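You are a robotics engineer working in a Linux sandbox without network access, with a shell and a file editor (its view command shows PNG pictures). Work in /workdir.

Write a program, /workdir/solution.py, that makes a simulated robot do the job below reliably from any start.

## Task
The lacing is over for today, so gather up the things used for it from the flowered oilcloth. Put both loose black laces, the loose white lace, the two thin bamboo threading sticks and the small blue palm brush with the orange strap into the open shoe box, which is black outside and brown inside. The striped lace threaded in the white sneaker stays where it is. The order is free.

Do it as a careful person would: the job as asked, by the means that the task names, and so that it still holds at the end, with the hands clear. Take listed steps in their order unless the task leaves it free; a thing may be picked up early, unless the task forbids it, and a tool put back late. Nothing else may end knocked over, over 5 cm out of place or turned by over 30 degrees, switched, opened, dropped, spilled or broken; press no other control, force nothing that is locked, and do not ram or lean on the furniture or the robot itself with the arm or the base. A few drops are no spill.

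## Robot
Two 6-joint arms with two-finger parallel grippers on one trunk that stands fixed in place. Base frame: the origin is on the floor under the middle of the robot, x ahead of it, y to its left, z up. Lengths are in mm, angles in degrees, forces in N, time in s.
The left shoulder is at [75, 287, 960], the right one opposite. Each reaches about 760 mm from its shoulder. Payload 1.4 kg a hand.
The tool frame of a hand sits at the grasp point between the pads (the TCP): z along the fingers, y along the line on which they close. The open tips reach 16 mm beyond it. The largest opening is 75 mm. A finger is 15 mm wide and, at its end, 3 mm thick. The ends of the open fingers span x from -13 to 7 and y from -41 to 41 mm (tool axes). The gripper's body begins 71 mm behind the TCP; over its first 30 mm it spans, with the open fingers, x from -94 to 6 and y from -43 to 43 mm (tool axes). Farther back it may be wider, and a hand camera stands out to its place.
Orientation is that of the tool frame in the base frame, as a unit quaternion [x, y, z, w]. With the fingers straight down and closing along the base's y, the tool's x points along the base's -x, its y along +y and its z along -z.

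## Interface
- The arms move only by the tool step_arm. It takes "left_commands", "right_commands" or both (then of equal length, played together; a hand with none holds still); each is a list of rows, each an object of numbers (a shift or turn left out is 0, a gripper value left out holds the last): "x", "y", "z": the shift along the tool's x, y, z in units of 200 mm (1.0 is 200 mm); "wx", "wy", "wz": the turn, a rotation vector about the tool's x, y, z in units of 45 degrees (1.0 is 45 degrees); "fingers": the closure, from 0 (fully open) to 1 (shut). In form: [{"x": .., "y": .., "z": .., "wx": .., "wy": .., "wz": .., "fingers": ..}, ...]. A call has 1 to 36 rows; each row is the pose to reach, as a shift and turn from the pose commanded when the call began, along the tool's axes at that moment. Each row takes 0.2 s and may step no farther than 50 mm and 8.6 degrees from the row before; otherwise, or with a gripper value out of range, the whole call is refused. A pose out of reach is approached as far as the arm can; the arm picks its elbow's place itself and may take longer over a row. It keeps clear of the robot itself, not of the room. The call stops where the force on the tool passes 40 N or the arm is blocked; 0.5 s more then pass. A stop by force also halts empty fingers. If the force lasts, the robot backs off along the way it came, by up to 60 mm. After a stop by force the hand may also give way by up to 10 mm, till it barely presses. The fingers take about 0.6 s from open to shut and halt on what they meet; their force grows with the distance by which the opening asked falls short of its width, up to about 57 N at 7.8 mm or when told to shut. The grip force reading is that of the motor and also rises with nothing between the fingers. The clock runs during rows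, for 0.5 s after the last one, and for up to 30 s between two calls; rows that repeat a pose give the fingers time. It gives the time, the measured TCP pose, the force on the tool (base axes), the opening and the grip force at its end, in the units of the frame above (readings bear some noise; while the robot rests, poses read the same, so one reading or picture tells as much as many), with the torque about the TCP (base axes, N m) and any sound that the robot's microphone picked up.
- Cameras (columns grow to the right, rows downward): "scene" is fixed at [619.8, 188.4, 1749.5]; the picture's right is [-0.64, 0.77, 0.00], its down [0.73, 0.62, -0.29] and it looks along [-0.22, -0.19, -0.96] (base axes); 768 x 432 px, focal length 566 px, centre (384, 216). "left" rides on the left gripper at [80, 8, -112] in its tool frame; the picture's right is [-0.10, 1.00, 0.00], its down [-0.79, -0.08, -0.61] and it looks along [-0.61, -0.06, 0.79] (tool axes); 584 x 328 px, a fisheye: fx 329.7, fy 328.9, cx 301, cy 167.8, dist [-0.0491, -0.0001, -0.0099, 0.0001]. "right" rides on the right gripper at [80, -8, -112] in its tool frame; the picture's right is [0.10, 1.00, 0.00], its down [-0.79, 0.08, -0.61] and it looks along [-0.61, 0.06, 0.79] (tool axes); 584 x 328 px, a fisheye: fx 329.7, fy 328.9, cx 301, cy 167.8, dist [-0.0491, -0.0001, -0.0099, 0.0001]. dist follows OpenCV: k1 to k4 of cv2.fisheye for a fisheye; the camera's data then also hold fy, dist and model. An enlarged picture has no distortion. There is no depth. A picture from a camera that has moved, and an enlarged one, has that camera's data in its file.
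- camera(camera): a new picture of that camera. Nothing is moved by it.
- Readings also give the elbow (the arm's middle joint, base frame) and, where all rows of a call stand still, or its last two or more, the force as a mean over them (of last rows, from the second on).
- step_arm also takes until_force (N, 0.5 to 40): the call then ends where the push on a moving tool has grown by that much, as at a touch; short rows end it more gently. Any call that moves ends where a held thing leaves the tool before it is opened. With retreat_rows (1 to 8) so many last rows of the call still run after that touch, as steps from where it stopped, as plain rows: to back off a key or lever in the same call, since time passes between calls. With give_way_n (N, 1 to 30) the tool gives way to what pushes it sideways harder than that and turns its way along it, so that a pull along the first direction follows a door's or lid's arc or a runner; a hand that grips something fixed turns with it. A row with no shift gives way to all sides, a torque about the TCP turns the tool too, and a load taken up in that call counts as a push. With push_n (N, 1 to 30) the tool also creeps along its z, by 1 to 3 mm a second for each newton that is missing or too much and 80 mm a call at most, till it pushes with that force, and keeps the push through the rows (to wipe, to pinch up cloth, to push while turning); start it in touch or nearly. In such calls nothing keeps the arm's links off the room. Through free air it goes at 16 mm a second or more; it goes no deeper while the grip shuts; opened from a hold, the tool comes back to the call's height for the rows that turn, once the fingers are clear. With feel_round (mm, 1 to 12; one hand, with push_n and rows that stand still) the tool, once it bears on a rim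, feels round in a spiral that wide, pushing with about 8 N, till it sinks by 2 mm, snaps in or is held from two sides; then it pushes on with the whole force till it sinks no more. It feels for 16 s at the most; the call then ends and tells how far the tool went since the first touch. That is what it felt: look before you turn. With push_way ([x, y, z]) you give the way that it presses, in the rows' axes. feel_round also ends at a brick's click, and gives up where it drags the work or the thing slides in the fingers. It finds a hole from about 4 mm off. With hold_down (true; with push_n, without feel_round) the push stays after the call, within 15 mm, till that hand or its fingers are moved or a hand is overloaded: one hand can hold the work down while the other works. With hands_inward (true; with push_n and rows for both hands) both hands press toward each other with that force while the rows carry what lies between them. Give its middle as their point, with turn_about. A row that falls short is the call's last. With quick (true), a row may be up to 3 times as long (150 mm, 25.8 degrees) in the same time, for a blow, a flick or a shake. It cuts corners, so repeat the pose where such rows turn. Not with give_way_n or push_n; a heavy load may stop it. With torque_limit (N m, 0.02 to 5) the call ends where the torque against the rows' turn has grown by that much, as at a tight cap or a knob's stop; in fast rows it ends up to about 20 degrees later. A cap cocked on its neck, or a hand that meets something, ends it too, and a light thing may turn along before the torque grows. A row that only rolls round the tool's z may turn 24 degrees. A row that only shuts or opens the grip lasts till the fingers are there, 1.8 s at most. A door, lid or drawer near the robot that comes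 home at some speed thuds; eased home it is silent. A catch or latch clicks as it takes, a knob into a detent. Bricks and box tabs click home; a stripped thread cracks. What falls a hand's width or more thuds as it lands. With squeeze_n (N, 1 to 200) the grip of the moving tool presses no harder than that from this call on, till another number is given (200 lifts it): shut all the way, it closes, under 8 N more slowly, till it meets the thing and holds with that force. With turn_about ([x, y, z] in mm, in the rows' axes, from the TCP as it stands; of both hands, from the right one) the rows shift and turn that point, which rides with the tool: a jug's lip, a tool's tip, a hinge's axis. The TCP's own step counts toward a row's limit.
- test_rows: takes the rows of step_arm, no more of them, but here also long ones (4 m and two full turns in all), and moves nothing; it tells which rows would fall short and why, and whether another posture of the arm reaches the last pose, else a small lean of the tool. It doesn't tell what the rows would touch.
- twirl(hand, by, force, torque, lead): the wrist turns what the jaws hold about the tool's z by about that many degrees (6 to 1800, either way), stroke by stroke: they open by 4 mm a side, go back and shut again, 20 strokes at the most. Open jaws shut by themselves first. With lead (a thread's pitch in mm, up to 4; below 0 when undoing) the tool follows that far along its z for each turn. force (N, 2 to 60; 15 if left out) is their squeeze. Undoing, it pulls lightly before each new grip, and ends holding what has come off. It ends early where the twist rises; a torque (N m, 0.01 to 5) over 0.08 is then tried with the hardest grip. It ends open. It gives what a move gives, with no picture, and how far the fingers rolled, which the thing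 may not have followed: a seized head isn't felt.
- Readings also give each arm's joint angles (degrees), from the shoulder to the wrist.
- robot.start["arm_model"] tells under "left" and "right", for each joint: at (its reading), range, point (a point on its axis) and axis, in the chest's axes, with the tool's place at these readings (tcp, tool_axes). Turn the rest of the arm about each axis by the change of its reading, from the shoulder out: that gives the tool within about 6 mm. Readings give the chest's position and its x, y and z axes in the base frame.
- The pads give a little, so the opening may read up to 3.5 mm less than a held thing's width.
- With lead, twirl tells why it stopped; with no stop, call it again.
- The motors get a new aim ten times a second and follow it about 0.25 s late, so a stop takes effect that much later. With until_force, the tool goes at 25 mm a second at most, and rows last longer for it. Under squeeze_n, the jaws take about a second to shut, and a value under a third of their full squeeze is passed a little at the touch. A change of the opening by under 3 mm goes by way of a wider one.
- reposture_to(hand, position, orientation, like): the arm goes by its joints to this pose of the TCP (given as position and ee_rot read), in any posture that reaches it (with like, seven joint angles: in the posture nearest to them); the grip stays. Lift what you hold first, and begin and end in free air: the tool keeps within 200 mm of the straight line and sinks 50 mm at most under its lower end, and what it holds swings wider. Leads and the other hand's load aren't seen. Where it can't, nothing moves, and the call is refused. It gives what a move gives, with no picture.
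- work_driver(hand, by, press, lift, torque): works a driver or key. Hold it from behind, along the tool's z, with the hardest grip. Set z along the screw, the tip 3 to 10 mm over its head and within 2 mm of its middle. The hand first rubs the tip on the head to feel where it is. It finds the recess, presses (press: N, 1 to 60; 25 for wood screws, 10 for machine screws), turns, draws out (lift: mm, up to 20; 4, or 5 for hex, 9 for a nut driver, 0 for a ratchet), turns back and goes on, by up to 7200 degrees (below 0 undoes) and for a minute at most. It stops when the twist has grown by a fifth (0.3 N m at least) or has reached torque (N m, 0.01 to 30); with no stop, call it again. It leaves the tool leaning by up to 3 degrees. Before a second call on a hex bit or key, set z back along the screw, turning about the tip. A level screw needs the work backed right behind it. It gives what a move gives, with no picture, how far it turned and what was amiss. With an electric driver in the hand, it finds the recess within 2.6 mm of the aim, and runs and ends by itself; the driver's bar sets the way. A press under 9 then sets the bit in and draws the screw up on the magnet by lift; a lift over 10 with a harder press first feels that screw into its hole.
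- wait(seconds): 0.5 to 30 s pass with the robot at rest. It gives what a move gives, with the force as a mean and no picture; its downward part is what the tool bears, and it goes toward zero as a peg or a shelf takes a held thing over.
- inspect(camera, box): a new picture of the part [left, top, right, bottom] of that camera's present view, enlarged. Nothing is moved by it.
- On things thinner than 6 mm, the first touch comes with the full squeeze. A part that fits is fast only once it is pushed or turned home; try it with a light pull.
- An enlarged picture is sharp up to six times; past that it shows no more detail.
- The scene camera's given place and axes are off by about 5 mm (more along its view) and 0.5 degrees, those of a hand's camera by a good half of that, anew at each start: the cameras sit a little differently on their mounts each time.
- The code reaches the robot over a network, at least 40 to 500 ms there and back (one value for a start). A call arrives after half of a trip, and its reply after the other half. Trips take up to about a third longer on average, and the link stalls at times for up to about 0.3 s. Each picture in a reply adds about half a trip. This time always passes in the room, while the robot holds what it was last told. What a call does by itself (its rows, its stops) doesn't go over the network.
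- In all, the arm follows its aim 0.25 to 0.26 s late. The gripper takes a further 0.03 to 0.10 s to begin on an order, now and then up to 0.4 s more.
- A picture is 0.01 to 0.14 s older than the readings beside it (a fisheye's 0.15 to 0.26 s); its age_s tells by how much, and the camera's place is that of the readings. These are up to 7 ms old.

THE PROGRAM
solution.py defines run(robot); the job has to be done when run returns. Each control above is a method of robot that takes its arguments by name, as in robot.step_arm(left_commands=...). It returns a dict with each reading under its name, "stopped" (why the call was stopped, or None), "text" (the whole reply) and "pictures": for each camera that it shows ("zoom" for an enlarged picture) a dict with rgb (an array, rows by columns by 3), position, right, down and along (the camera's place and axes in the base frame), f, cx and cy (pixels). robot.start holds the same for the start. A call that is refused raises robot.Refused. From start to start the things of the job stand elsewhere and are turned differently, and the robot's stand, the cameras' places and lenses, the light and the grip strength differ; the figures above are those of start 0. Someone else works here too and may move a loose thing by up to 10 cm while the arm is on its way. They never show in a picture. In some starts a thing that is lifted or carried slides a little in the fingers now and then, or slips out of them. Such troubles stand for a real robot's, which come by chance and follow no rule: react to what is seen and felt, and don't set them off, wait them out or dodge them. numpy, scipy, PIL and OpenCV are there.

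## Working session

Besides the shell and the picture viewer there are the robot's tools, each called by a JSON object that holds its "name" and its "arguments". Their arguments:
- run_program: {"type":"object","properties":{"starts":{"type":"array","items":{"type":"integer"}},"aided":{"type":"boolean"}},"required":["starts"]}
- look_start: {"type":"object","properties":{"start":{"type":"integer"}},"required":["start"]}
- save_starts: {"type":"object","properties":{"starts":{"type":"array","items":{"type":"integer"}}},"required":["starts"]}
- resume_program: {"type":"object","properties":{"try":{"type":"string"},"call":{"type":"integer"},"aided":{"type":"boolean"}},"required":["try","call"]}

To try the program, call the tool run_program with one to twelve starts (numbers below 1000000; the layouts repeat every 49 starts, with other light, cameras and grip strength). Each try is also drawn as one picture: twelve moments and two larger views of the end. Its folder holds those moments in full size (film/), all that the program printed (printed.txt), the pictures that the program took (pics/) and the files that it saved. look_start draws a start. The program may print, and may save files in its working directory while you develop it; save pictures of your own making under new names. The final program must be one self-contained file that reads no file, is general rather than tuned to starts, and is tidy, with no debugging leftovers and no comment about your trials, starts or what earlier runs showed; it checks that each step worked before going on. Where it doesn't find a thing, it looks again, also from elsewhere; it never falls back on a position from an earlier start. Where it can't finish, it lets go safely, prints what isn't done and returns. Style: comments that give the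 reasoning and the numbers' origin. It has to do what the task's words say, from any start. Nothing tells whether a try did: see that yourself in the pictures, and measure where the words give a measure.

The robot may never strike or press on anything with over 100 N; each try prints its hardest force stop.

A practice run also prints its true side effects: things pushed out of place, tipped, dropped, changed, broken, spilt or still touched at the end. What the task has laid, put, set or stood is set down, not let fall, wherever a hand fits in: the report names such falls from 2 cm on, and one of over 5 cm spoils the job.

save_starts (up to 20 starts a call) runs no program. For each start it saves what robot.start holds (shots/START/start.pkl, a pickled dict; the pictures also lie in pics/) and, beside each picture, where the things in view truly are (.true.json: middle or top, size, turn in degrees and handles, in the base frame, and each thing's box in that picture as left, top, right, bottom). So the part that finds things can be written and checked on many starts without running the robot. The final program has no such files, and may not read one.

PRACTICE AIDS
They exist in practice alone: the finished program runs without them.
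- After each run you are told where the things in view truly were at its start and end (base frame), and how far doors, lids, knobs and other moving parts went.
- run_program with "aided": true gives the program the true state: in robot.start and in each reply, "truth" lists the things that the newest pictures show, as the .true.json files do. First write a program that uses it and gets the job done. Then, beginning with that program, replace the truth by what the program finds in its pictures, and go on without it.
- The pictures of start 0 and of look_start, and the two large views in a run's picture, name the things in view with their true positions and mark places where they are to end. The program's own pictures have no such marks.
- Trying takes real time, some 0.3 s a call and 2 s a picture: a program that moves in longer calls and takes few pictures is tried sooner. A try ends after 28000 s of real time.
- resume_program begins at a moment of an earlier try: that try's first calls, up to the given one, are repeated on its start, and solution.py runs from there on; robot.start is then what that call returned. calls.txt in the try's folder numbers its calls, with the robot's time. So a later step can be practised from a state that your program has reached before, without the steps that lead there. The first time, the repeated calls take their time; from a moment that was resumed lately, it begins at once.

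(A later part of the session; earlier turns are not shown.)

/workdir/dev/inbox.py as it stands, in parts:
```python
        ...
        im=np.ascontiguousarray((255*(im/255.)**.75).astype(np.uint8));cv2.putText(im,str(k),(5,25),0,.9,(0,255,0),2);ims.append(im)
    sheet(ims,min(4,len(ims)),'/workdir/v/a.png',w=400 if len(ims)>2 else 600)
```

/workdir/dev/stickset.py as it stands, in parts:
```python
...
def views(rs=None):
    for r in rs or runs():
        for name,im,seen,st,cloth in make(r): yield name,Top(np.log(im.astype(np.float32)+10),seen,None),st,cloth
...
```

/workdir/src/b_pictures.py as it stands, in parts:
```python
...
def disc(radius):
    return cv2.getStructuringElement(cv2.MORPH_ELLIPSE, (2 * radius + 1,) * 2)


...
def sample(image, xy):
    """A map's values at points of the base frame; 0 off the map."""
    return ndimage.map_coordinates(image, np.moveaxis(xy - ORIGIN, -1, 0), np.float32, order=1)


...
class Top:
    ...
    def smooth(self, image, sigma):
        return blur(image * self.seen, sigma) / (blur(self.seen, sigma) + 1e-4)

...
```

```bash
cd /workdir && cat src/c_box.py src/e_hand.py
```

```text
# ---------------------------------------------------------------- the box

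class Box:
    def __init__(self, centre, yaw):
        self.centre, self.yaw = np.array(centre, float), yaw
        self.axes = heading(np.array([yaw, yaw + 90]))

    def place(self, local):
        return self.centre + local @ self.axes

    def corners(self):
        return self.place(BOX_HALF * [[1, 1], [1, -1], [-1, -1], [-1, 1]])

    def outside(self, xy):
        """The distance from the walls' outer faces, negative within them."""
        beyond = np.abs((xy - self.centre) @ self.axes.T) - BOX_HALF
        return np.linalg.norm(np.maximum(beyond, 0), axis=-1) + np.minimum(beyond.max(-1), 0)

    def clearance(self, points, inside):
        """The least distance to the walls, for sets of points that come down inside or outside them."""
        level = self.outside(points[..., :2])
        level, above = -level - WALL if inside else level, points[..., 2] - RIM
        return np.where((level > 0) & (above > 0), np.hypot(level, above), np.maximum(level, above)).min(-1)

    def hides(self, eye, margin=3):
        """The part of the table that the box covers or hides from this place."""
        corners = self.corners()
        spread = (eye[2] - TABLE) / max(eye[2] - RIM, 10)
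        outline = np.r_[corners, eye[:2] + (corners - eye[:2]) * spread]
        return grow(hull_mask((outline - ORIGIN)[:, ::-1], SHAPE), margin)


class RimView:
    """The scene at the rim's height, where the box's brown inside is a rectangle of known size."""

    def __init__(self, view):
        brown = view.pink + view.yellow
        brown = np.where(view.seen, brown - np.median(brown[view.seen]), 0)
        self.brown, self.light, self.seen = blur(np.clip(brown, -0.2, 0.6), 1.2), blur(view.light, 1.2), view.seen

    def support(self, box):
        """The share of the rim that shows: as a step in brightness where it is lit, and in colour where it is not."""
        normals = np.repeat([[1, 0], [-1, 0], [0, 1], [0, -1]], 40, axis=0)
        edge = (normals + np.tile(np.linspace(-0.92, 0.92, 40), 4)[:, None] * np.abs(normals[:, ::-1])) * BOX_HALF
        places = box.place(edge + np.array([-3.5, 1.5])[:, None, None] * normals)
        brown, light = sample(self.brown, places), sample(self.light, places)
        step = np.maximum(brown[0] - brown[1], 0) / 0.3 + np.abs(light[0] - light[1]) * (brown[0] > brown[1] - 0.05)
        return (np.tanh(step) * (sample(self.seen, places[1]) > 0.99)).mean()

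    def find_box(self):
        small = cv2.resize(self.brown, None, fx=0.25, fy=0.25, interpolation=cv2.INTER_AREA)
        offsets = (np.dstack(np.indices((101, 101))) - 50) * 4.0
        guesses = []
        for yaw in range(0, 180, 4):
            level = Box((0, 0), yaw).outside(offsets)
            inner, outer = (-18 < level) & (level < 0), (0 < level) & (level < 12)
            fit = cv2.filter2D(small, -1, (inner / inner.sum() - outer / outer.sum()).astype(np.float32))
            guesses.append((fit.max(), *(ORIGIN + 4 * np.array(np.unravel_index(fit.argmax(), fit.shape)) + 1.5), yaw))

        def refine(start):
            simplex = start + np.r_[np.zeros((1, 3)), np.diag([4, 4, 1.5])]
            pose = minimize(lambda pose: -self.support(Box(pose[:2], pose[2])), start, method="Nelder-Mead",
                            options={"initial_simplex": simplex, "xatol": 0.05}).x
            return Box(pose[:2], pose[2])

        box = max((refine(np.array(guess[1:])) for guess in sorted(guesses)[-6:]), key=self.support)
        # An arm may hide up to half of the outline.
        return box if self.support(box) > 0.45 else None


# ---------------------------------------------------------------- the hands

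def block(low, high, spacing=14):
    """Points along the edges of a block."""
    ticks = [np.linspace(a, b, int((b - a) / spacing) + 2) for a, b in zip(low, high)]
    points = np.stack(combinations(*ticks), -1)
    return points[(np.isclose(points, low) | np.isclose(points, high)).sum(1) >= 2]


def finger_outline(gap, side):
    """A finger in the tool frame, measured in pictures of it: a wedge that is flat toward the camera."""
    rings = ((16, -5, 3), (-4, -22, 7), (-18, -35, 14), (-32, -50, 22), (-45, -72, 29), (-52, -94, 29), (-63, -94, 29))
    return np.array([(x, side * (gap / 2 + y), z) for z, back, thick in rings
                     for x in (7, (7 + back) / 2, back) for y in (0, thick)], float)


def hand_outline(gap):
    """Points on the fingers, their rail, the motor, the camera on its stalk, and the wrist."""
    turn = heading(np.arange(0, 360, 30))
    rounds = [at_height(turn * radius + (-44, 0), z)
              for radius, z in ((30, -100), (30, -120), (50, -140), (72, -160), (72, -190))]
    return np.concatenate([finger_outline(gap, -1), finger_outline(gap, 1), block((-94, -44, -85), (6, 44, -63)),
                           block((-94, -16, -108), (-72, 16, -85)), block((-15, -13, -127), (70, 13, -117)),
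                           block((70, -25, -136), (102, 25, -106)), *rounds])


def carry_points(points, tips, axes):
    """Points of the tool frame in the base frame, for one pose or many."""
    return tips[..., None, :] + (points - TIP) @ np.swapaxes(axes, -1, -2)


def tip_drop(axes, gap):
    """How far the lowest corner of the fingertips, which are 12 x 3 mm, lies below their middle."""
    return 6 * np.abs(axes[..., 2, 0]) + (gap / 2 + 3) * np.abs(axes[..., 2, 1])


def wrist_axes(angles):
    """The tool's axes for rows of an arm's bearing, pitch, swing and roll."""
    bearings = Rotation.from_rotvec(angles[:, :1] * UP, degrees=True)
    return (bearings * Rotation.from_euler("YXZ", angles[:, 1:], degrees=True)).as_matrix() @ DOWN


class Hand:
    """One arm. Poses are given as the place of the fingertips and the tool's axes, both in the map."""

    ZOOM = [110, 0, 490, 190]  # the part of its camera's view from the cloth below it to the fingertips

    def __init__(self, robot, side):
        self.robot, self.side = robot, side
        self.sign = 1 if side == "left" else -1
        self.error = np.zeros(6)
        self.read(robot.start)
        self.aim = (self.tcp, self.tool)
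        self.closure = 1 - min(self.gap / OPENING, 1)

        model = robot.start["arm_model"][side]
        base, shoulder, _, elbow, wrist, swing, _ = np.array(model["point"]) + robot.start["chest position"]
        tool, tcp = np.array(model["tool_axes"]), np.array(model["tcp"]) + robot.start["chest position"]
        normal = np.cross(model["axis"][5], model["axis"][1])
        drop = abs((swing - wrist) @ normal)
        self.base = base[:2]
        self.shoulder = (np.linalg.norm(shoulder[:2] - base[:2]), shoulder[2])
        self.links = (np.linalg.norm(elbow - shoulder), np.linalg.norm(wrist - elbow), drop)
        self.hub = tool @ (wrist + normal * ((swing - wrist) @ normal) - tcp)  # where the last two axes meet
        upper, fore = elbow - shoulder, wrist - elbow
        self.elbow_zero = model["at"][3] - np.degrees(np.arccos(upper @ fore / self.links[0] / self.links[1]))
        self.ranges = np.array(model["range"])[[1, 3, 4, 6]]

    def read(self, reply):
        self.tcp = np.array(reply[self.side + "_position"], float)
        self.tool = Rotation.from_quat(reply[self.side + "_ee_rot"]).as_matrix()
        self.gap, self.force = reply[self.side + "_finger_gap"], reply[self.side + "_force"]

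    def skew(self):
        return Rotation.from_rotvec(self.error[3:], degrees=True).as_matrix()

    @property
    def axes(self):
        return self.skew() @ self.tool

    @property
    def tips(self):
        return self.tcp + self.error[:3] + self.axes @ TIP

    def as_read(self, tips, axes):
        """What the readings will say when the hand truly has this pose."""
        return tips - axes @ TIP - self.error[:3], self.skew().T @ axes

    def posture(self, tcp, tool):
        """For poses as read: the arm's angles (bearing, pitch, swing, roll) and the room to its joints' ends."""
        hub = tcp + tool @ self.hub
        toward = hub[..., :2] - self.base
        turn = bearing(toward)
        local = Rotation.from_rotvec(-turn[..., None] * UP, degrees=True) * Rotation.from_matrix(tool @ DOWN)
        back, swing, roll = local.as_euler("YXZ", degrees=True).T
        upper, fore, drop = self.links
        out = np.linalg.norm(toward, axis=-1) + drop * np.sin(np.radians(back)) - self.shoulder[0]
        high = hub[..., 2] + drop * np.cos(np.radians(back)) - self.shoulder[1]
        bend = np.arccos(np.clip((out ** 2 + high ** 2 - upper ** 2 - fore ** 2) / (2 * upper * fore), -1, 1))
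        shoulder = np.degrees(np.arctan2(out, high) - np.arctan2(fore * np.sin(bend), upper + fore * np.cos(bend)))
        elbow = np.degrees(bend) + self.elbow_zero
        joints = np.stack([shoulder, elbow, 180 + back - shoulder - elbow, roll], -1)
        room = np.minimum(joints - self.ranges[:, 0], self.ranges[:, 1] - joints).min(-1)
        # A nearly straight elbow leaves no reach for corrections, and a wide swing locks the wrist.
        room = np.minimum(room, np.minimum(np.degrees(bend) - 15, 65 - np.abs(swing)))
        return np.stack([turn, back, swing, roll], -1), room

    def room(self, tips, axes):
        return self.posture(*self.as_read(tips, axes))[1]

    def play(self, poses, **options):
        """Run through poses as read, one a row; a stop by force, a block or a slip is a Setback."""
        for first in range(0, len(poses), 36):
            part, (start, axes) = poses[first:first + 36], self.aim
            rows = [np.r_[(tcp - start) @ axes / 200, Rotation.from_matrix(axes.T @ tool).as_rotvec(degrees=True) / 45,
                          self.closure] for tcp, tool in part]
            rows = [dict(zip(("x", "y", "z", "wx", "wy", "wz", "fingers"), map(float, row))) for row in rows]
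            try:
                reply = self.robot.step_arm(**{self.side + "_commands": rows}, **options)
            except self.robot.Refused as refusal:
                raise Setback(f"the {self.side} arm refused a move: {refusal}") from None
            self.read(reply)
            # An arm that was stopped, or fell short by more than its friction explains, starts from where it is.
            astray = np.linalg.norm(self.tcp - part[-1][0]) > 30 or "out of reach" in reply["text"]
            self.aim = (self.tcp, self.tool) if reply["stopped"] or astray else part[-1]
            if reply["stopped"] or astray:
                raise Setback(f"the {self.side} arm stopped: {reply['stopped'] or 'short of its goal'}")

    def path(self, start, end, step):
        """Rows between two poses as read: straight for the TCP, while the wrist's angles change evenly."""
        (first, first_room), (last, last_room) = self.posture(*start), self.posture(*end)
        share = np.linspace(0, 1, 41)[:, None]
        places, angles = start[0] + share * (end[0] - start[0]), first + share * (last - first)
        # Where the wrist would come to its end midway, the fingers pitch outward by as much as it takes.
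        options = angles[:, None] - np.arange(0, 31)[:, None] * [0, 1, 0, 0]
        room = self.posture(np.repeat(places, 31, 0), wrist_axes(options.reshape(-1, 4)))[1].reshape(-1, 31)
        angles = options[np.arange(41), np.minimum(room, min(first_room, last_room, 4) - 0.5).argmax(1)]
        # Easing in and out peaks at 1.57 times the mean pace; a row may turn 8.6 degrees.
        rows = np.maximum(np.linalg.norm(np.diff(places, axis=0), axis=1) / step, np.abs(np.diff(angles, axis=0)).sum(1) / 8)
        rows = np.r_[0, np.cumsum(rows + 1e-6)]
        moments = rows[-1] * (0.5 - 0.5 * np.cos(np.linspace(0, np.pi, int(1.57 * rows[-1]) + 2)[1:]))
        poses = np.array([np.interp(moments, rows, values) for values in np.c_[places, angles].T]).T
        return list(zip(poses[:, :3], wrist_axes(poses[:, 3:])))

    def move(self, *poses, step=45):
        """Go through the poses, and rest a row so that a picture taken next is not older than the move."""
        rows = [self.aim]
        for pose in poses:
            rows += self.path(rows[-1], self.as_read(*pose), step)
        self.play(rows[1:] + rows[-1:])

    def eased(self, tips, axes):
        """This pose, pitched away from the shoulder as far as needed: high up, the wrist can't point straight down."""
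        hinge = at_height(heading(bearing(tips[:2] - self.base) - 90), 0)
        turned = Rotation.from_rotvec(np.arange(0, 61, 2)[:, None] * hinge, degrees=True).as_matrix() @ axes
        return tips, turned[np.minimum(self.room(tips, turned), 4).argmax()]

    def nudge(self, shift):
        self.play(self.path(self.aim, (self.aim[0] + shift, self.aim[1]), 5))

    def settle(self, tips, axes, within):
        """Get there by the readings: the joints' friction leaves the arm up to 8 mm off, so aim beyond by as much.

        The height may stay 5 mm off, as turning back upward only winds up the friction.
        """
        tcp, tool = self.as_read(tips, axes)
        for _ in range(7):
            shift, turn = tcp - self.tcp, tool @ self.tool.T
            shift[2] *= abs(shift[2]) > 5
            if np.linalg.norm(shift) < within and Rotation.from_matrix(turn).magnitude() < np.radians(1.5):
                return
            self.play(self.path(self.aim, (self.aim[0] + shift, turn @ self.aim[1]), 20))
            if np.linalg.norm(self.aim[0] - self.tcp) > 24:
                raise Setback(f"something is in the {self.side} hand's way")

    def sink(self, tips):
        """Go down to this place of the fingertips; True if the hand met something first.

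        Friction alone holds the arm back now and then, and shows as up to 4 N. So it takes both signs to tell
        a touch: the arm stays put for two steps, and the force is higher than that.
        """
        heights, stuck = [self.tcp[2]], 0
        while self.tips[2] > tips[2]:
            # Steering sideways while the fingers rest on something would drag it.
            self.nudge(at_height(0.5 * (tips - self.tips)[:2] * (stuck == 0), -2.5))
            heights.append(self.tcp[2])
            stuck = stuck + 1 if heights[-2] - heights[-1] < 1 else 0
            going = heights[0] - heights[-1] > 3
            if stuck >= (2 if going and self.force[2] > 4 else 9):
                return True
        return False

    def ease_off(self):
        """Lift until the fingers are just free: pressed on the box's floor, they would drag it as they open."""
        start = self.tcp[2]
        for _ in range(8):
            if self.tcp[2] < start + 1.5:
                self.nudge(3 * UP)

    def lowest(self):
        """The height of the lower fingertip."""
        return self.tips[2] - tip_drop(self.axes, self.gap)

    def open_to(self, gap, squeeze=200):
        """The first row lasts until the fingers are there, and two more let the grip come to rest."""
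        self.closure = 1 - gap / OPENING
        self.play([self.aim] * 3, squeeze_n=squeeze)

    def holds(self):
        """Shut on nothing, the opening reads 0; on a stick, the thinnest thing here, it reads over 2."""
        return self.closure == 1 and self.gap > 0.8

    def rise(self, height):
        """Straight up, the fingers first in their own attitude until they are above the rim."""
        place, axes = self.tips[:2], self.axes
        heights = [z for z in (min(CLEAR, height), height) if z > self.tips[2] + 5]
        if heights:
            self.move(*(self.eased(at_height(place, z), axes) for z in sorted(set(heights))), step=20)

    def travel(self, tips, axes, height=TRAVEL, step=45):
        """Up, across above the box's rim, and down to this pose."""
        self.rise(height)
        self.move(self.eased(at_height(tips[:2], max(height, tips[2])), axes), (tips, axes), step=step)

    def park(self):
        """Beside the table's near corner, where the arm hides nothing from the scene camera."""
        place = np.array([190.0, 430.0 * self.sign, 1000.0])
        if np.linalg.norm(self.tips - place) > 40:
            self.travel(place, tool_axes(45 * self.sign, 10))

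    def picture(self):
        """The hand's view, without the part that its own fingers and their rail cover."""
        picture = Picture(self.robot.inspect(camera=self.side, box=self.ZOOM)["pictures"]["zoom"])
        for part in (finger_outline(self.gap, -1), finger_outline(self.gap, 1), block((-94, -70, -75), (7, 70, -55))):
            covered = hull_mask(picture.project(self.tcp + part @ self.tool.T), picture.usable.shape)
            picture.usable &= ~grow(covered, 12)
        return picture
```

```bash
cd /workdir && cat src/f_plans.py
```

```text
# ---------------------------------------------------------------- choosing poses

class Plan:
    def __init__(self, hand, tips, yaw, pitch, lean, gap, cost):
        self.hand, self.tips, self.gap, self.cost = hand, tips, gap, cost
        self.yaw, self.pitch, self.lean = yaw, pitch, lean
        self.axes = tool_axes(yaw, pitch, lean)

    def at(self, height):
        return at_height(self.tips[:2], height), self.axes


def cheapest(hands, tips, angles, gaps, cost, fits=None, shifts=(0,)):
    """The cheapest of the poses that a hand reaches, also from above and with the shifts, and that fits.

    Each joint keeps 5 degrees to its end, as the readings may prove that far off.
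    """
    plans, order = [], np.argsort(cost, kind="stable")
    order = order[np.isfinite(cost[order])]
    for hand in hands:
        for first in range(0, len(order), 400):
            part = order[first:first + 400]
            axes = tool_axes(*angles[part].T)
            above = at_height(tips[part, :2], np.maximum(tips[part, 2], CLEAR))
            good = np.all([hand.room(place + shift, axes) > 5 for place in (tips[part], above) for shift in shifts], 0)
            if fits and good.any():
                good[good] = fits(part[good], axes[good])
            if good.any():
                best = part[good.argmax()]
                plans.append(Plan(hand, tips[best], *angles[best], gaps[best], cost[best]))
                break
    return min(plans, key=lambda plan: plan.cost, default=None)


def plan_grasp(hands, box, thing, grips, failed=()):
    """The most upright way to one of the grips that keeps the hand 5 mm from the box, unlike those that failed."""
    # After a miss, the hand leans no more than 7.5 degrees.
    most = min(thing.most_lean, 7.5) if failed else thing.most_lean
    row, flip, pitch, lean = combinations(np.arange(len(grips)), [0, 180], np.arange(-35, 41, 5),
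                                          np.arange(-most, most + 1, 2.5))
    tips, yaw = at_height(grips[row, :2], TABLE), grips[row, 2] + flip
    outlines = np.array([hand_outline(gap) for gap in grips[:, 3]])

    def fits(part, axes):
        return box.clearance(carry_points(outlines[row[part]], tips[part], axes), inside=False) > 5

    cost = grips[row, 4] + 0.7 * np.abs(pitch) + 3 * np.abs(lean)
    for plan in failed:
        cost += 25 * (np.linalg.norm(tips - plan.tips, axis=1) < 10) * (np.abs(wrap(yaw - plan.yaw)) < 20)
    return cheapest(hands, tips, np.c_[yaw, pitch, lean], grips[row, 3], cost, fits)


def plan_rake(hands, box, table, thing):
    """How to draw a stick or the brush sideways to where it can be gripped; gives the plan and the shift.

    The shut fingers go in edgewise behind a stick, leant so that only their tips come near the wall.
    Behind the brush they stand 36 mm apart, so that it doesn't turn.
    """
    if isinstance(thing, Lace):
        return None, None
    gap, turn, lead = (0.0, 0, 12.0) if isinstance(thing, Stick) else (36.0, 90, 18.0)
    outline = hand_outline(gap)
    outline = outline[outline[:, 2] < -10]
    for distance, side in zip(*combinations(np.arange(40, 161, 15), [90, -90])):
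        way = heading(thing.yaw + side)
        shift, goal = distance * way, thing.middle + distance * way
        if box.outside(thing.points + shift).min() < 8 or sample(table, goal[None])[0] < 30:
            continue
        # A shift that is 12 mm short must do as well.
        if not plan_grasp(hands, box, thing, thing.grips(None) + np.r_[shift - 12 * way, 0, 0, 0]):
            continue
        # The tips, 6 mm thick together, go into the middle of a narrow gap.
        behind = np.clip(box.outside(thing.middle) / 2 + 2, 5.5, thing.width / 2 + lead)
        flip, pitch, lean = combinations([0, 180], np.arange(-35, 51, 5), np.arange(-40, 41, 2.5))
        tips = np.tile(at_height(thing.middle - behind * way, TABLE), (len(flip), 1))
        plan = cheapest(hands, tips, np.c_[thing.yaw + turn + flip, pitch, lean], np.full(len(flip), gap),
                        np.abs(pitch) + (1 + gap / 10) * np.abs(lean),
                        lambda part, axes: box.clearance(carry_points(outline, tips[part], axes), inside=False) > 5,
                        shifts=(0, at_height(shift + behind * way, 0)))
        if plan:
            return plan, shift + (behind - thing.width / 2) * way
    return None, None


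def plan_placing(grasp, box, table, thing, pile):
    """Where and how to lower the held thing into the box: level, clear of the walls, and beside the others."""
    # The pads turn what they grip square to them, so the lean of the grasp doesn't stay with it.
    load = at_height(thing.outline(grasp.tips[:2]), 0) @ tool_axes(grasp.yaw, grasp.pitch) + TIP
    turns = np.c_[tuple(combinations(box.yaw + np.arange(0, 360, 15), np.arange(-35, 41, 5), np.arange(-24, 25, 6)))]
    axes = tool_axes(*turns.T)
    heights = ((load - TIP) @ np.swapaxes(axes, 1, 2))[..., 2] * (0.1 if isinstance(thing, Lace) else 1)
    lift = np.maximum(-heights.min(1), tip_drop(axes, thing.release))
    fall = lift + heights.mean(1)
    turn_cost = 4 * fall + 0.5 * np.abs(turns[:, 1:]).sum(1) + 0.03 * np.abs(wrap(turns[:, 0] - grasp.yaw))

    spots = np.c_[tuple(combinations(np.arange(-105, 106, 15), np.arange(-48, 49, 8)))]
    # A box that stands out over the table's edge would tip if the hand pressed on that part.
    inland = sample(table, box.place(spots))
    spot_cost = np.where(inland > 40, 0.4 * np.maximum(80 - inland, 0), np.inf)
    for points, bulk in pile:
        spot_cost += bulk * np.exp(-((spots[:, None] - points) ** 2).sum(2).min(1) / 35 ** 2)

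    # What comes within 12 mm of the rim's height has to keep off the walls: by 8 mm, and better by 24.
    points = carry_points(np.r_[hand_outline(thing.release), load], at_height(np.zeros((len(axes), 2)), lift), axes)
    low = np.where(TABLE + WALL + points[..., 2:] < RIM + 12, points[..., :2] @ box.axes.T, 0)
    extent = np.maximum(low.max(1)[:, None] + spots, -low.min(1)[:, None] - spots)
    clearance = (BOX_HALF - WALL - extent).min(-1)
    turn, spot = np.nonzero((clearance > 8) & (fall < 18)[:, None])
    cost = turn_cost[turn] + spot_cost[spot] + 0.15 * np.maximum(24 - clearance[turn, spot], 0) ** 2
    tips = at_height(box.place(spots[spot]), TABLE + WALL + lift[turn])
    return cheapest([grasp.hand], tips, turns[turn], np.full(len(turn), thing.release), cost)


def plan_view(hands, box, place, along):
    """A pose from which the hand's camera sees a place beside the box, with its picture's long side along a heading."""
    angles = np.c_[tuple(combinations(np.arange(0, 360, 15), np.arange(-30, 31, 5), np.arange(-20, 21, 10)))]
    axes = tool_axes(*angles.T)
    sight = axes @ [-0.39, 0, 0.92]  # the middle of what the camera sees in front of the fingertips
    eye = at_height(place, TABLE) - 340 * sight
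    tips = eye + axes @ (TIP - CAMERA)
    cost = np.degrees(np.arccos(-sight[:, 2])) + 15 * np.abs(heading(angles[:, 0] - along)[:, 0])
    # The line of sight must pass the rim, a third of the way up, no nearer to the box than its foot is.
    past = box.outside(place + (eye[:, :2] - place) / 3) > np.clip(box.outside(place), 25, 60)
    cost[~past | (tips[:, 2] < TRAVEL) | (sight[:, 2] > -0.8)] = np.inf
    return cheapest(hands, tips, angles, np.full(len(cost), OPENING), cost)
```

```bash
cd /workdir && cat src/g_job.py
```

```text
# ---------------------------------------------------------------- the job

class Job:
    KINDS = {WhiteLace: (1, find_white_laces), Brush: (1, find_brushes),
             BlackLace: (2, find_black_laces), Stick: (2, find_sticks)}

    def __init__(self, robot):
        self.robot = robot
        self.hands = [Hand(robot, side) for side in ("left", "right")]
        self.missing = {kind: count for kind, (count, _) in self.KINDS.items()}
        self.searches = dict.fromkeys(self.KINDS, 0)  # those that found nothing
        self.failed = []  # the kind, the place and the plan of each try that did not work
        self.pile = []  # for each thing set down: its points in the box's own axes, and its bulk
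        self.box = self.cloth = self.table = self.sneaker = self.pattern = self.unseen = None
        self.things = []

    # ---- looking

    def scene_tiles(self):
        """The work area in pictures enlarged 2.8 times, which gives 1.5 pixels a millimetre."""
        scene = Picture(self.robot.start["pictures"]["scene"])
        rows, columns = scene.usable.shape
        area = at_height([[220, -420], [220, 420], [800, 420], [800, -420]], TABLE)
        area = hull_mask(scene.project(area), (rows, columns))
        lefts, tops = combinations(np.linspace(0, columns - 272, 3), np.linspace(0, rows - 153, 3))
        boxes = [[left, top, left + 272, top + 153] for left, top in zip(map(int, lefts), map(int, tops))
                 if area[top:top + 153, left:left + 272].mean() > 0.03]
        return [Picture(self.robot.inspect(camera="scene", box=box)["pictures"]["zoom"]) for box in boxes]

    def adopt(self, box):
        """The box looks the same when turned half round; the pile's places need it to keep its heading."""
        self.box = Box(box.centre, self.box.yaw + wrap(box.yaw - self.box.yaw, 180)) if self.box else box

    def survey(self):
        """With both arms out of the way, map the cloth and find the box and what lies outside it."""
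        for hand in self.hands:
            hand.park()
        tiles = self.scene_tiles()
        box = RimView(stitch(tiles, RIM)).find_box()
        if box is None:
            raise Setback("the shoe box is not in sight")
        self.adopt(box)
        note('SURVEY box', self.box.centre, self.box.yaw)
        view = stitch(tiles, TABLE).without(box.hides(tiles[0].position))
        self.pattern = view.pattern()
        if self.cloth is None:
            self.cloth = find_cloth(view, box)
            self.table = ndimage.distance_transform_edt(self.cloth)  # how far it is to the nearest edge
            self.sneaker = find_sneaker(view.without(~self.cloth))
        self.unseen = self.cloth & ~view.seen & (box.outside(GRID) > 0)
        self.things = self.find_things(tiles)

    def find_things(self, pictures):
        hidden = self.box.hides(pictures[0].position) | ~grow(self.cloth, 40)
        things = []
        for kind, (_, find) in self.KINDS.items():
            # The sneaker's own lace and its white seams look like laces, and its row of eyelets like a stick.
            sneaker = self.sneaker if issubclass(kind, Lace) else grow(self.sneaker, -90)
            view = stitch(pictures, TABLE + kind.height).without(hidden | sneaker)
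            # The gaps between the white lace's strands are dark lines too.
            for coil in (thing for thing in things if kind is BlackLace and isinstance(thing, WhiteLace)):
                view = view.without(grow(coil.mask, 10))
            things += [thing for thing in find(view) if sample(self.cloth, thing.middle[None])[0] > 0]
        note('  things', [(t.name, t.middle, len(t.points), bool(t.whole), round(getattr(t,'length',0)), round(float(getattr(t,'score',0)),2)) for t in things])
        return things

    def look(self, hand):
        """A picture from the hand, and whether its place on the map could be found from it."""
        picture = hand.picture()
        error = locate(picture, hand.tcp, hand.error, self.pattern, self.box)
        if error is not None:
            hand.error = error
        note('  located', error, 'tips', hand.tips)
        return picture, error is not None

    def hover(self, hand, place, axes):
        """Locate the hand above a place, from higher up if it sees too little cloth, and bring it over the rim."""
        for height in (CLEAR, CLEAR + 50, CLEAR + 100):
            hand.move(hand.eased(at_height(place, height), axes), step=14)
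            if self.look(hand)[1]:
                break
        else:
            raise Setback(f"the {hand.side} hand's camera does not find the cloth's print")
        hand.settle(at_height(place, CLEAR - 10), axes, within=2.5)

    def box_has_moved(self):
        """Look for the box past the arm, and take its new place if that fits clearly better than the old."""
        view = RimView(Picture(self.robot.camera(camera="scene")["pictures"]["scene"]).top(RIM))
        box = view.find_box()
        note('  box', view.support(self.box), box and (view.support(box), box.centre - self.box.centre))
        # This coarser picture puts the box up to 4 mm from where the survey does.
        if box is None or self.box.outside(box.corners()).max() < 7 or view.support(box) < view.support(self.box) + 0.2:
            return False
        self.adopt(box)
        return True

    def failures(self, thing):
        """The plans that have failed on this thing since it lies where it does."""
        return [plan for kind, place, plan in self.failed
                if kind is type(thing) and np.linalg.norm(place - thing.middle) < 30]

    def look_closely(self, kind, place, along):
        """The best of that kind which a hand's camera sees round this place."""
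        plan = plan_view(self.hands, self.box, place, along)
        note('  view', place, along, plan and vars(plan))
        if plan is None:
            return None
        self.take_turn(plan.hand, OPENING)
        plan.hand.travel(plan.tips, plan.axes)
        picture, located = self.look(plan.hand)
        found = [thing for thing in (self.find_things([picture]) if located else [])
                 if isinstance(thing, kind) and len(self.failures(thing)) < 5]
        return max(found, key=lambda thing: (thing.whole, len(thing.points)), default=None)

    def search(self, kind):
        """Look with the hands where a part of it showed, then wherever the scene camera sees least."""
        along, across = BOX_HALF + 25
        places = [(self.box.place(np.array([x, side * across])), self.box.yaw) for side in (-1, 1) for x in (-80, 80)]
        places += [(self.box.place(np.array([side * along, 0])), self.box.yaw + 90) for side in (-1, 1)]
        low, high = GRID[self.cloth].min(0), GRID[self.cloth].max(0)
        places += [(low + (high - low) * share, 0) for share in np.c_[tuple(combinations([0.2, 0.6], [0.12, 0.88]))]]
        # What hides behind a wall is the likeliest, so those strips count tenfold.
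        unseen = blur(self.unseen * np.where(self.box.outside(GRID) < 50, 1, 0.1), 25)
        places.sort(key=lambda view: -sample(unseen, view[0][None])[0])
        for place, along in [(thing.middle, thing.yaw) for thing in self.things if isinstance(thing, kind)] + places:
            if sample(grow(self.cloth, 15), place[None])[0] < 1 or self.box.outside(place) < 0:
                continue
            best = self.look_closely(kind, place, along)
            if best and not best.whole:
                best = self.look_closely(kind, best.middle, best.yaw) or best
            if best and (best.whole or best.length > 90):
                return best
        self.searches[kind] += 1
        return None

    def grasp_for(self, thing):
        others = np.any([other.mask for other in self.things if other is not thing] + [self.sneaker], 0)
        return plan_grasp(self.hands, self.box, thing, thing.grips(others), [plan for plan in self.failures(thing) if plan])

    def next_thing(self):
        """What is to be fetched next; what was tried or sought in vain waits until the rest is in."""
        # Rigid things are best laid on the bare floor, so they go first where the fingers can't catch a lace.
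        laces = grow(np.any([thing.mask & isinstance(thing, Lace) for thing in self.things] + [self.sneaker], 0), 22)
        for thing in self.things:
            if thing.whole and not (thing.mask & laces).any() and not self.failures(thing):
                grasp = self.grasp_for(thing)
                if grasp and grasp.cost < 40:
                    return thing
        for tries, searches in ((2, 1), (5, 2)):
            for kind in self.KINDS:
                seen = [thing for thing in self.things if isinstance(thing, kind) and thing.whole]
                fresh = [thing for thing in seen if len(self.failures(thing)) < tries]
                if fresh:
                    return min(fresh, key=lambda thing: thing.middle[0])
                hidden = self.missing[kind] - (len(seen) if searches == 1 else 0)
                found = hidden > 0 and self.searches[kind] < searches and self.search(kind)
                if found:
                    return found
        return None

    # ---- handling

    def take_turn(self, hand, gap):
        """Only one arm is over the table at a time."""
        for other in self.hands:
            if other is not hand:
                other.park()
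        hand.rise(TRAVEL)
        hand.closure = 1 - gap / OPENING

    def come_down(self, plan, thing, aside=0.0):
        """Bring the fingertips onto the cloth, locating the hand and checking the thing's place on the way.

        Until the last 14 mm the hand keeps aside by the given shift.
        """
        hand, place = plan.hand, plan.tips[:2] + aside
        self.take_turn(hand, plan.gap)
        hand.travel(*hand.eased(at_height(place, TRAVEL), plan.axes))
        self.hover(hand, place, plan.axes)
        if self.box_has_moved():
            raise Setback("the box has been moved")
        floor = TABLE + tip_drop(plan.axes, plan.gap)
        for height in (90, 50):
            hand.settle(at_height(place, floor + height), plan.axes, within=4)
            picture, _ = self.look(hand)
            if not thing.lies_in(picture.top(TABLE + thing.height).without(self.box.hides(picture.position))):
                raise Setback(f"the {thing.name} has been moved")
        hand.settle(at_height(place, floor + 20), plan.axes, within=4)
        hand.settle(*plan.at(floor + 16), within=1.5)
        # The located fingertips meet the cloth within 7 mm of its height in the map.
        touched = hand.sink(plan.at(floor - 14)[0])
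        note('  down', touched, hand.tips, plan.tips, hand.lowest())
        if not touched or hand.lowest() > TABLE + 13:
            raise Setback(f"the fingers did not reach the cloth beside the {thing.name}")

    def rake(self, plan, shift, thing):
        """Draw a thing that no hand can grip where it lies; the next survey shows how far it came."""
        hand, way = plan.hand, shift / np.linalg.norm(shift)
        # Passing the rim, the tips stay 18 mm from the wall.
        self.come_down(plan, thing, max(18 - self.box.outside(plan.tips[:2]), 0) * way)
        goal = hand.tcp[:2] + shift
        # The sliding fingers trail by 15 mm, which a second stroke makes up. Aiming lower keeps them down.
        for _ in range(2):
            hand.nudge(at_height(goal - hand.tcp[:2], -2))
        note('  raked', hand.tips)
        hand.move((hand.tips + at_height(-4 * way, 40), hand.axes), step=15)

    def set_down(self, plan, thing):
        """From above its place, lower the held thing until it is borne, let go, and rise."""
        hand = plan.hand
        # 36 mm is above the brush, the tallest thing that may lie there.
        hand.move(plan.at(plan.tips[2] + 42), step=14)
        hand.settle(*plan.at(plan.tips[2] + 36), within=5)
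        touched = hand.sink(plan.tips + thing.rest * UP)
        if touched:
            hand.ease_off()
        note('  set', touched, hand.tips, plan.tips, hand.gap)
        hand.open_to(thing.release)
        hand.move((hand.tips + 45 * UP, hand.axes), step=12)
        hand.rise(CLEAR)

    def carry_to_box(self, grasp, thing):
        """Lift the thing until it hangs above the rim, and bring it over its place; gives the plan for that."""
        hand, height = grasp.hand, CLEAR + thing.hang
        for _ in range(3):
            plan = plan_placing(grasp, self.box, self.table, thing, self.pile)
            note('  placing', plan and vars(plan))
            if plan is None:
                break
            hand.travel(*hand.eased(*plan.at(height)), height=height, step=22)
            self.hover(hand, plan.tips[:2], plan.axes)
            if not self.box_has_moved():
                return plan
        raise Setback(f"no way was found to lower the {thing.name} into the box")

    def put_in(self, grasp, thing):
        hand = grasp.hand
        self.come_down(grasp, thing)
        hand.open_to(0, thing.squeeze)
        if not thing.held[0] < hand.gap < thing.held[1]:
            raise Setback(f"the fingers missed the {thing.name}")
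        plan = self.carry_to_box(grasp, thing)
        if not hand.holds():
            raise Setback(f"the {thing.name} has slipped")
        # A springy lace may stay wedged between the open fingers; shutting them shows it.
        for _ in range(3):
            self.set_down(plan, thing)
            hand.open_to(0, Lace.squeeze)
            if not hand.holds():
                self.missing[type(thing)] = max(self.missing[type(thing)] - 1, 0)
                turn = plan.yaw - grasp.yaw
                points = plan.tips[:2] + (thing.points[::20] - grasp.tips[:2]) @ heading(np.array([turn, turn + 90]))
                self.pile.append(((points - self.box.centre) @ self.box.axes.T, thing.bulk))
                return
        raise Setback(f"the {thing.name} sticks to the fingers")

    def put_back(self, grasp, thing):
        """Whatever is still between the fingers goes back where it lay."""
        hand = grasp.hand
        try:
            if hand.holds() and hand.tips[2] > TABLE + 25:
                hand.travel(*grasp.at(CLEAR), height=CLEAR + thing.hang, step=22)
                self.set_down(grasp, thing)
        finally:
            if hand.holds():
                hand.open_to(grasp.gap)

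    def fetch(self, thing):
        grasp = self.grasp_for(thing)
        note('FETCH', thing.name, thing.middle, grasp and vars(grasp))
        # It counts as a failure until it has worked, and so does raking until the thing lies elsewhere.
        self.failed.append((type(thing), thing.middle, grasp))
        self.missing[type(thing)] = max(self.missing[type(thing)], 1)
        if grasp is None:
            plan, shift = plan_rake(self.hands, self.box, self.table, thing)
            note('  rake', plan and vars(plan), shift)
            if plan is None:
                raise Setback(f"no hand can get at the {thing.name}")
            self.rake(plan, shift, thing)
            return
        try:
            self.put_in(grasp, thing)
        except Setback:
            self.put_back(grasp, thing)
            raise
        self.failed.pop()

    def run(self):
        # Six things, and three times as many rounds for those that are raked, moved or slip.
        for _ in range(24):
            try:
                self.survey()
                thing = self.next_thing()
                if thing is None:
                    break
                self.fetch(thing)
            except Setback as setback:
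                print(f"Trying again: {setback}.")
                note('SETBACK', setback)
        for hand in self.hands:
            try:
                hand.park()
            except Setback as setback:
                print(f"Not parked: {setback}.")


def run(robot):
    job = Job(robot)
    job.run()
    undone = [f"{count} x {kind.name}" for kind, count in job.missing.items() if count > 0]
    print("Not set down in the box: " + ", ".join(undone) if undone else "All six things are in the box.")
```

```bash
cd /workdir/dev && cat stickset.py crop.py x_log.py build.py core.py summ.sh; ls ../runs | tr '\n' ' '
```

```text
# cache of views (yellow, seen) with true sticks, from the runs' first surveys and early hand pictures
from crop import *
from layout import truth
import glob as G
def make(run):
    f=f'/workdir/v/ss_{run}.pkl'
    if os.path.exists(f): return pickle.load(open(f,'rb'))
    i=int(run.split('start')[1]);T=truth(i%49)
    if run.startswith('008'):
        D=pickle.load(open(f'/workdir/runs/{run}/log.pkl','rb'));tiles=[Picture(t) for t in D['tiles']];HP=[]
        c=f'/workdir/v/cache_{run}.pkl'
        if os.path.exists(c):
            import data;HP=data.load(run)[2][:4]
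    else:
        tr=open(f'/workdir/runs/{run}/trace.txt').read()
        n=len(re.findall('inspect {camera=scene',tr[:tr.index('  things')]));tiles=[Picture(d) for d in scene_sets(run)[0][:n]]
        cut=re.search(r'FETCH bamboo.*?# (\d+) [^\n]*\n  down',tr,re.S);last=int(cut.group(1)) if cut else 999
        mv=re.search(r'# (\d+) [^\n]*\n[^#]*SETBACK the bamboo stick has been moved',tr)
        if mv: last=min(last,int(mv.group(1))-30)
        HP=[h[1] for h in handpics(run) if h[0]<last and h[2][2]>860][:8]
    box=RimView(stitch(tiles,RIM)).find_box();v=stitch(tiles,TABLE).without(box.hides(tiles[0].position));cloth=find_cloth(v,box);sn=find_sneaker(v.without(~cloth))
    off=box.centre-[t for t in T if t['name']=='shoe box'][0]['centre'][:2]
    st=[np.array(t['centre'][:2])+off+np.outer([-.5,.5],heading(t['yaw']))*t['size'][0] for t in T if 'stick' in t['name']]
    out=[]
    for k,P in enumerate([tiles]+[[p] for p in HP]):
        v=stitch(P,TABLE+2).without(box.hides(P[0].position)|~grow(cloth,40)|grow(sn,-90))
        out.append((f'{run}/{k}',np.clip(np.exp(v.log)-10,0,255).astype(np.float16),v.seen,st,cloth))
    pickle.dump(out,open(f,'wb'));return out
import re
def runs():
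    return [os.path.basename(r) for r in sorted(G.glob('/workdir/runs/0*')) if os.path.basename(r)[:3] in ('008','014','015') and not r.endswith(('008_start2','008_start3','008_start16','008_start30')) or os.path.basename(r) in('012_start1','012_start13','013_start19','013_start23')]
def views(rs=None):
    for r in rs or runs():
        for name,im,seen,st,cloth in make(r): yield name,Top(np.log(im.astype(np.float32)+10),seen,None),st,cloth
def evaluate(find,verbose=True):
    tot=dict(ok=0,miss=0,length=0,false=0,falsewhole=0);t0=time.time();n=0
    for name,v,st,cloth in views():
        F=[s for s in find(v) if sample(cloth,s.middle[None])[0]>0];used=set();n+=1
        for e in st:
            pts=np.linspace(e[0],e[1],60);L=np.linalg.norm(e[1]-e[0]);vis=(sample(grow(v.seen,-3),pts)>.9).mean()*L
            m=[k for k,s in enumerate(F) if distance_to_line(s.middle,e)<9 and abs(wrap(s.yaw-bearing(e[1]-e[0]),180))<6];used|=set(m)
            if vis<85: continue
            if not m: tot['miss']+=1;verbose and print('MISS',name,e.mean(0),round(L),round(vis))
            elif abs(F[m[0]].length-vis)>14+(vis<L-3)*8: tot['length']+=1;verbose and print('LEN',name,e.mean(0),round(L),round(vis),round(F[m[0]].length),F[m[0]].whole)
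            else: tot['ok']+=1
        for k,s in enumerate(F):
            if k not in used: tot['falsewhole' if s.whole else 'false']+=1;verbose and print('FALSE',name,s.middle,round(s.length),round(float(s.score),2),s.whole)
    print(tot,n,'views',round((time.time()-t0)/n,2),'s')
if __name__=='__main__': evaluate(find_sticks)
# crop.py run survey x y z [half] -> also hand zooms given after
from runpics import *
from inbox import surveys
def sets(run):
    n=len(surveys(run)[0]);flat=[d for s in scene_sets(run) for d in s];return [flat[i:i+n] for i in range(0,len(flat),n)]
def crop(top,xy,half=100,k=3):
    c=(np.array(xy)-ORIGIN).astype(int)+200;im=np.pad(rgb(top),((200,200),(200,200),(0,0)))[c[0]-half:c[0]+half,c[1]-half:c[1]+half][::-1,::-1]
    return cv2.resize(np.ascontiguousarray(im),None,fx=k,fy=k,interpolation=cv2.INTER_CUBIC)
def handpics(run):
    D=pickle.load(open(f'/workdir/runs/{run}/dump.pkl','rb'));Z=[d for n,d in zooms(run) if d['rgb'].shape[1]!=768];out=[]
    for (n,side,pos,ax,tips,axes,gap,c,y),d in zip(D,Z):
        p=Picture(d);tool=axes;p.position,p.axes=pos,ax;tcp=tips-axes@TIP
        for part in (finger_outline(gap,-1),finger_outline(gap,1),block((-94,-70,-75),(7,70,-55))):
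            p.usable&=~grow(hull_mask(p.project(tcp+part@tool.T),p.usable.shape),12)
        out.append((n,p,tips,Box(c,y),d['rgb']))
    return out
import pickle as _pickle, traceback as _tb, builtins as _bi, re as _re
_inner_run=run
_LOG=open('trace.txt','w')
def _fmt(a):
    if isinstance(a,dict): return '{'+' '.join(f'{k}={_fmt(v)}' for k,v in a.items() if k!='axes')+'}'
    if isinstance(a,Hand): return a.side
    if isinstance(a,(list,tuple)): return '('+' '.join(_fmt(v) for v in a)+')'
    if isinstance(a,(float,np.floating)): return f'{a:.2f}'.rstrip('0').rstrip('.')
    return str(a)
def note(*a):
    _bi.print(*[_fmt(x) for x in a],file=_LOG,flush=True)
_DUMP=[]
class _Spy:
    def __init__(s,robot): s._r=robot;s.start=robot.start;s.Refused=robot.Refused;s.n=0
    def __getattr__(s,name):
        f=getattr(s._r,name)
        def g(**kw):
            s.n+=1
            try: r=f(**kw)
            except s.Refused as e:
                note(s.n,name,'REFUSED',e);raise
            if name=='step_arm':
                side='left' if 'left_commands' in kw else 'right';rows=kw[side+'_commands'];l=rows[-1]
                extra=[t for t in r['text'].split('\n') if t.strip() and not t.startswith(('time','left_','right_','chest','stops so far','left joints allow','right joints allow'))]
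                note('#',s.n,f"t={r['time']}",side[0],len(rows),'d',np.round([l['x']*200,l['y']*200,l['z']*200],1),'->',r[side+'_position'],'F',r[side+'_force'],'gap',r[side+'_finger_gap'],r[side+'_gripper_force'],{k:v for k,v in kw.items() if 'commands' not in k} or '')
                if extra or r['stopped']: note('!',s.n,r['stopped'] or '',extra or '')
            else: note('#',s.n,name,kw)
            return r
        return g
_look=Job.look
def _look2(self,hand):
    p,ok=_look(self,hand);_DUMP.append((self.robot.n,hand.side,p.position,p.axes,hand.tips,hand.axes,hand.gap,self.box.centre,self.box.yaw));return p,ok
Job.look=_look2
def run(robot):
    np.set_printoptions(precision=1,suppress=True,linewidth=200)
    try: _inner_run(_Spy(robot))
    except Exception:
        note(_tb.format_exc());_bi.print('CRASH',_tb.format_exc()[-300:])
    _pickle.dump(_DUMP,open('dump.pkl','wb'))
import glob,sys
src=''.join(open(f).read() for f in sorted(glob.glob('/workdir/src/*.py')))
for extra in sys.argv[1:]: src+='\n'+open(extra).read()
open('/workdir/solution.py','w').write(src.rstrip()+'\n')
import glob
for _f in sorted(glob.glob('/workdir/src/*.py')):
    exec(compile(open(_f).read(),_f,'exec'))
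import pickle,time,sys
from sheet import sheet
def rgb(top): return np.clip(np.exp(top.log)-10,0,255).astype(np.uint8)
np.set_printoptions(precision=1,suppress=True,linewidth=200)
#!/bin/bash
# brief of runs: summ.sh 014
for d in /workdir/runs/$1_*; do echo "== $(basename $d)"; grep -v 'stops so far' $d/trace.txt | grep '^!\|SETBACK\|Traceback\|located None' | cut -c1-${2:-150} | head -12; done
002_start1 004_start0 005_start0 006_start0 007_start13 007_start2 008_start1 008_start10 008_start13 008_start16 008_start2 008_start23 008_start24 008_start3 008_start30 008_start4 008_start7 008_start9 009_start2 009_start3 010_start0 010_start19 011_start0 011_start14 011_start19 011_start2 012_start0 012_start1 012_start13 012_start19 013_start0 013_start19 013_start23 013_start3 014_start0 014_start11 014_start17 014_start2 014_start3 014_start4 014_start6 014_start9 
```

```bash
cd /workdir/dev && cat > t10.py <<'E'
from stickset import *
rows=[]
for name,v,st,cloth in views(['014_start11','014_start9','014_start6','014_start17']):
    if not name.endswith('/0'): continue
    for e in st:
        way=(e[1]-e[0])/np.linalg.norm(e[1]-e[0]);side=np.array([-way[1],way[0]])
        a=np.arange(-110,111,0.25);c=np.arange(-16,16.1,0.25)
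        P=e.mean(0)+a[None,:,None]*way+c[:,None,None]*side
        im=np.dstack([sample(np.exp(v.log[...,k])-10,P) for k in range(3)])*(sample(v.seen,P)>.5)[...,None]
        y=sample(cv2.morphologyEx(v.smooth(v.yellow,1),cv2.MORPH_TOPHAT,disc(5)),P)
        rows.append(np.concatenate([np.clip(im,0,255),np.repeat(np.clip(y*1000,0,255)[...,None],3,2)],1).astype(np.uint8))
        print(name,e.mean(0))
cv2.imwrite('/workdir/v/a.png',np.concatenate(rows,0)[...,::-1])
E
python3 t10.py
```

```text
014_start11/0 [ 471.2 -141.8]
014_start11/0 [549.2 197.2]
014_start9/0 [ 414.5 -186.5]
014_start9/0 [378.5 111.5]
014_start6/0 [ 455.7 -188.8]
014_start6/0 [411.7 156.2]
014_start17/0 [ 590.8 -157.9]
014_start17/0 [438.8 183.1]
```

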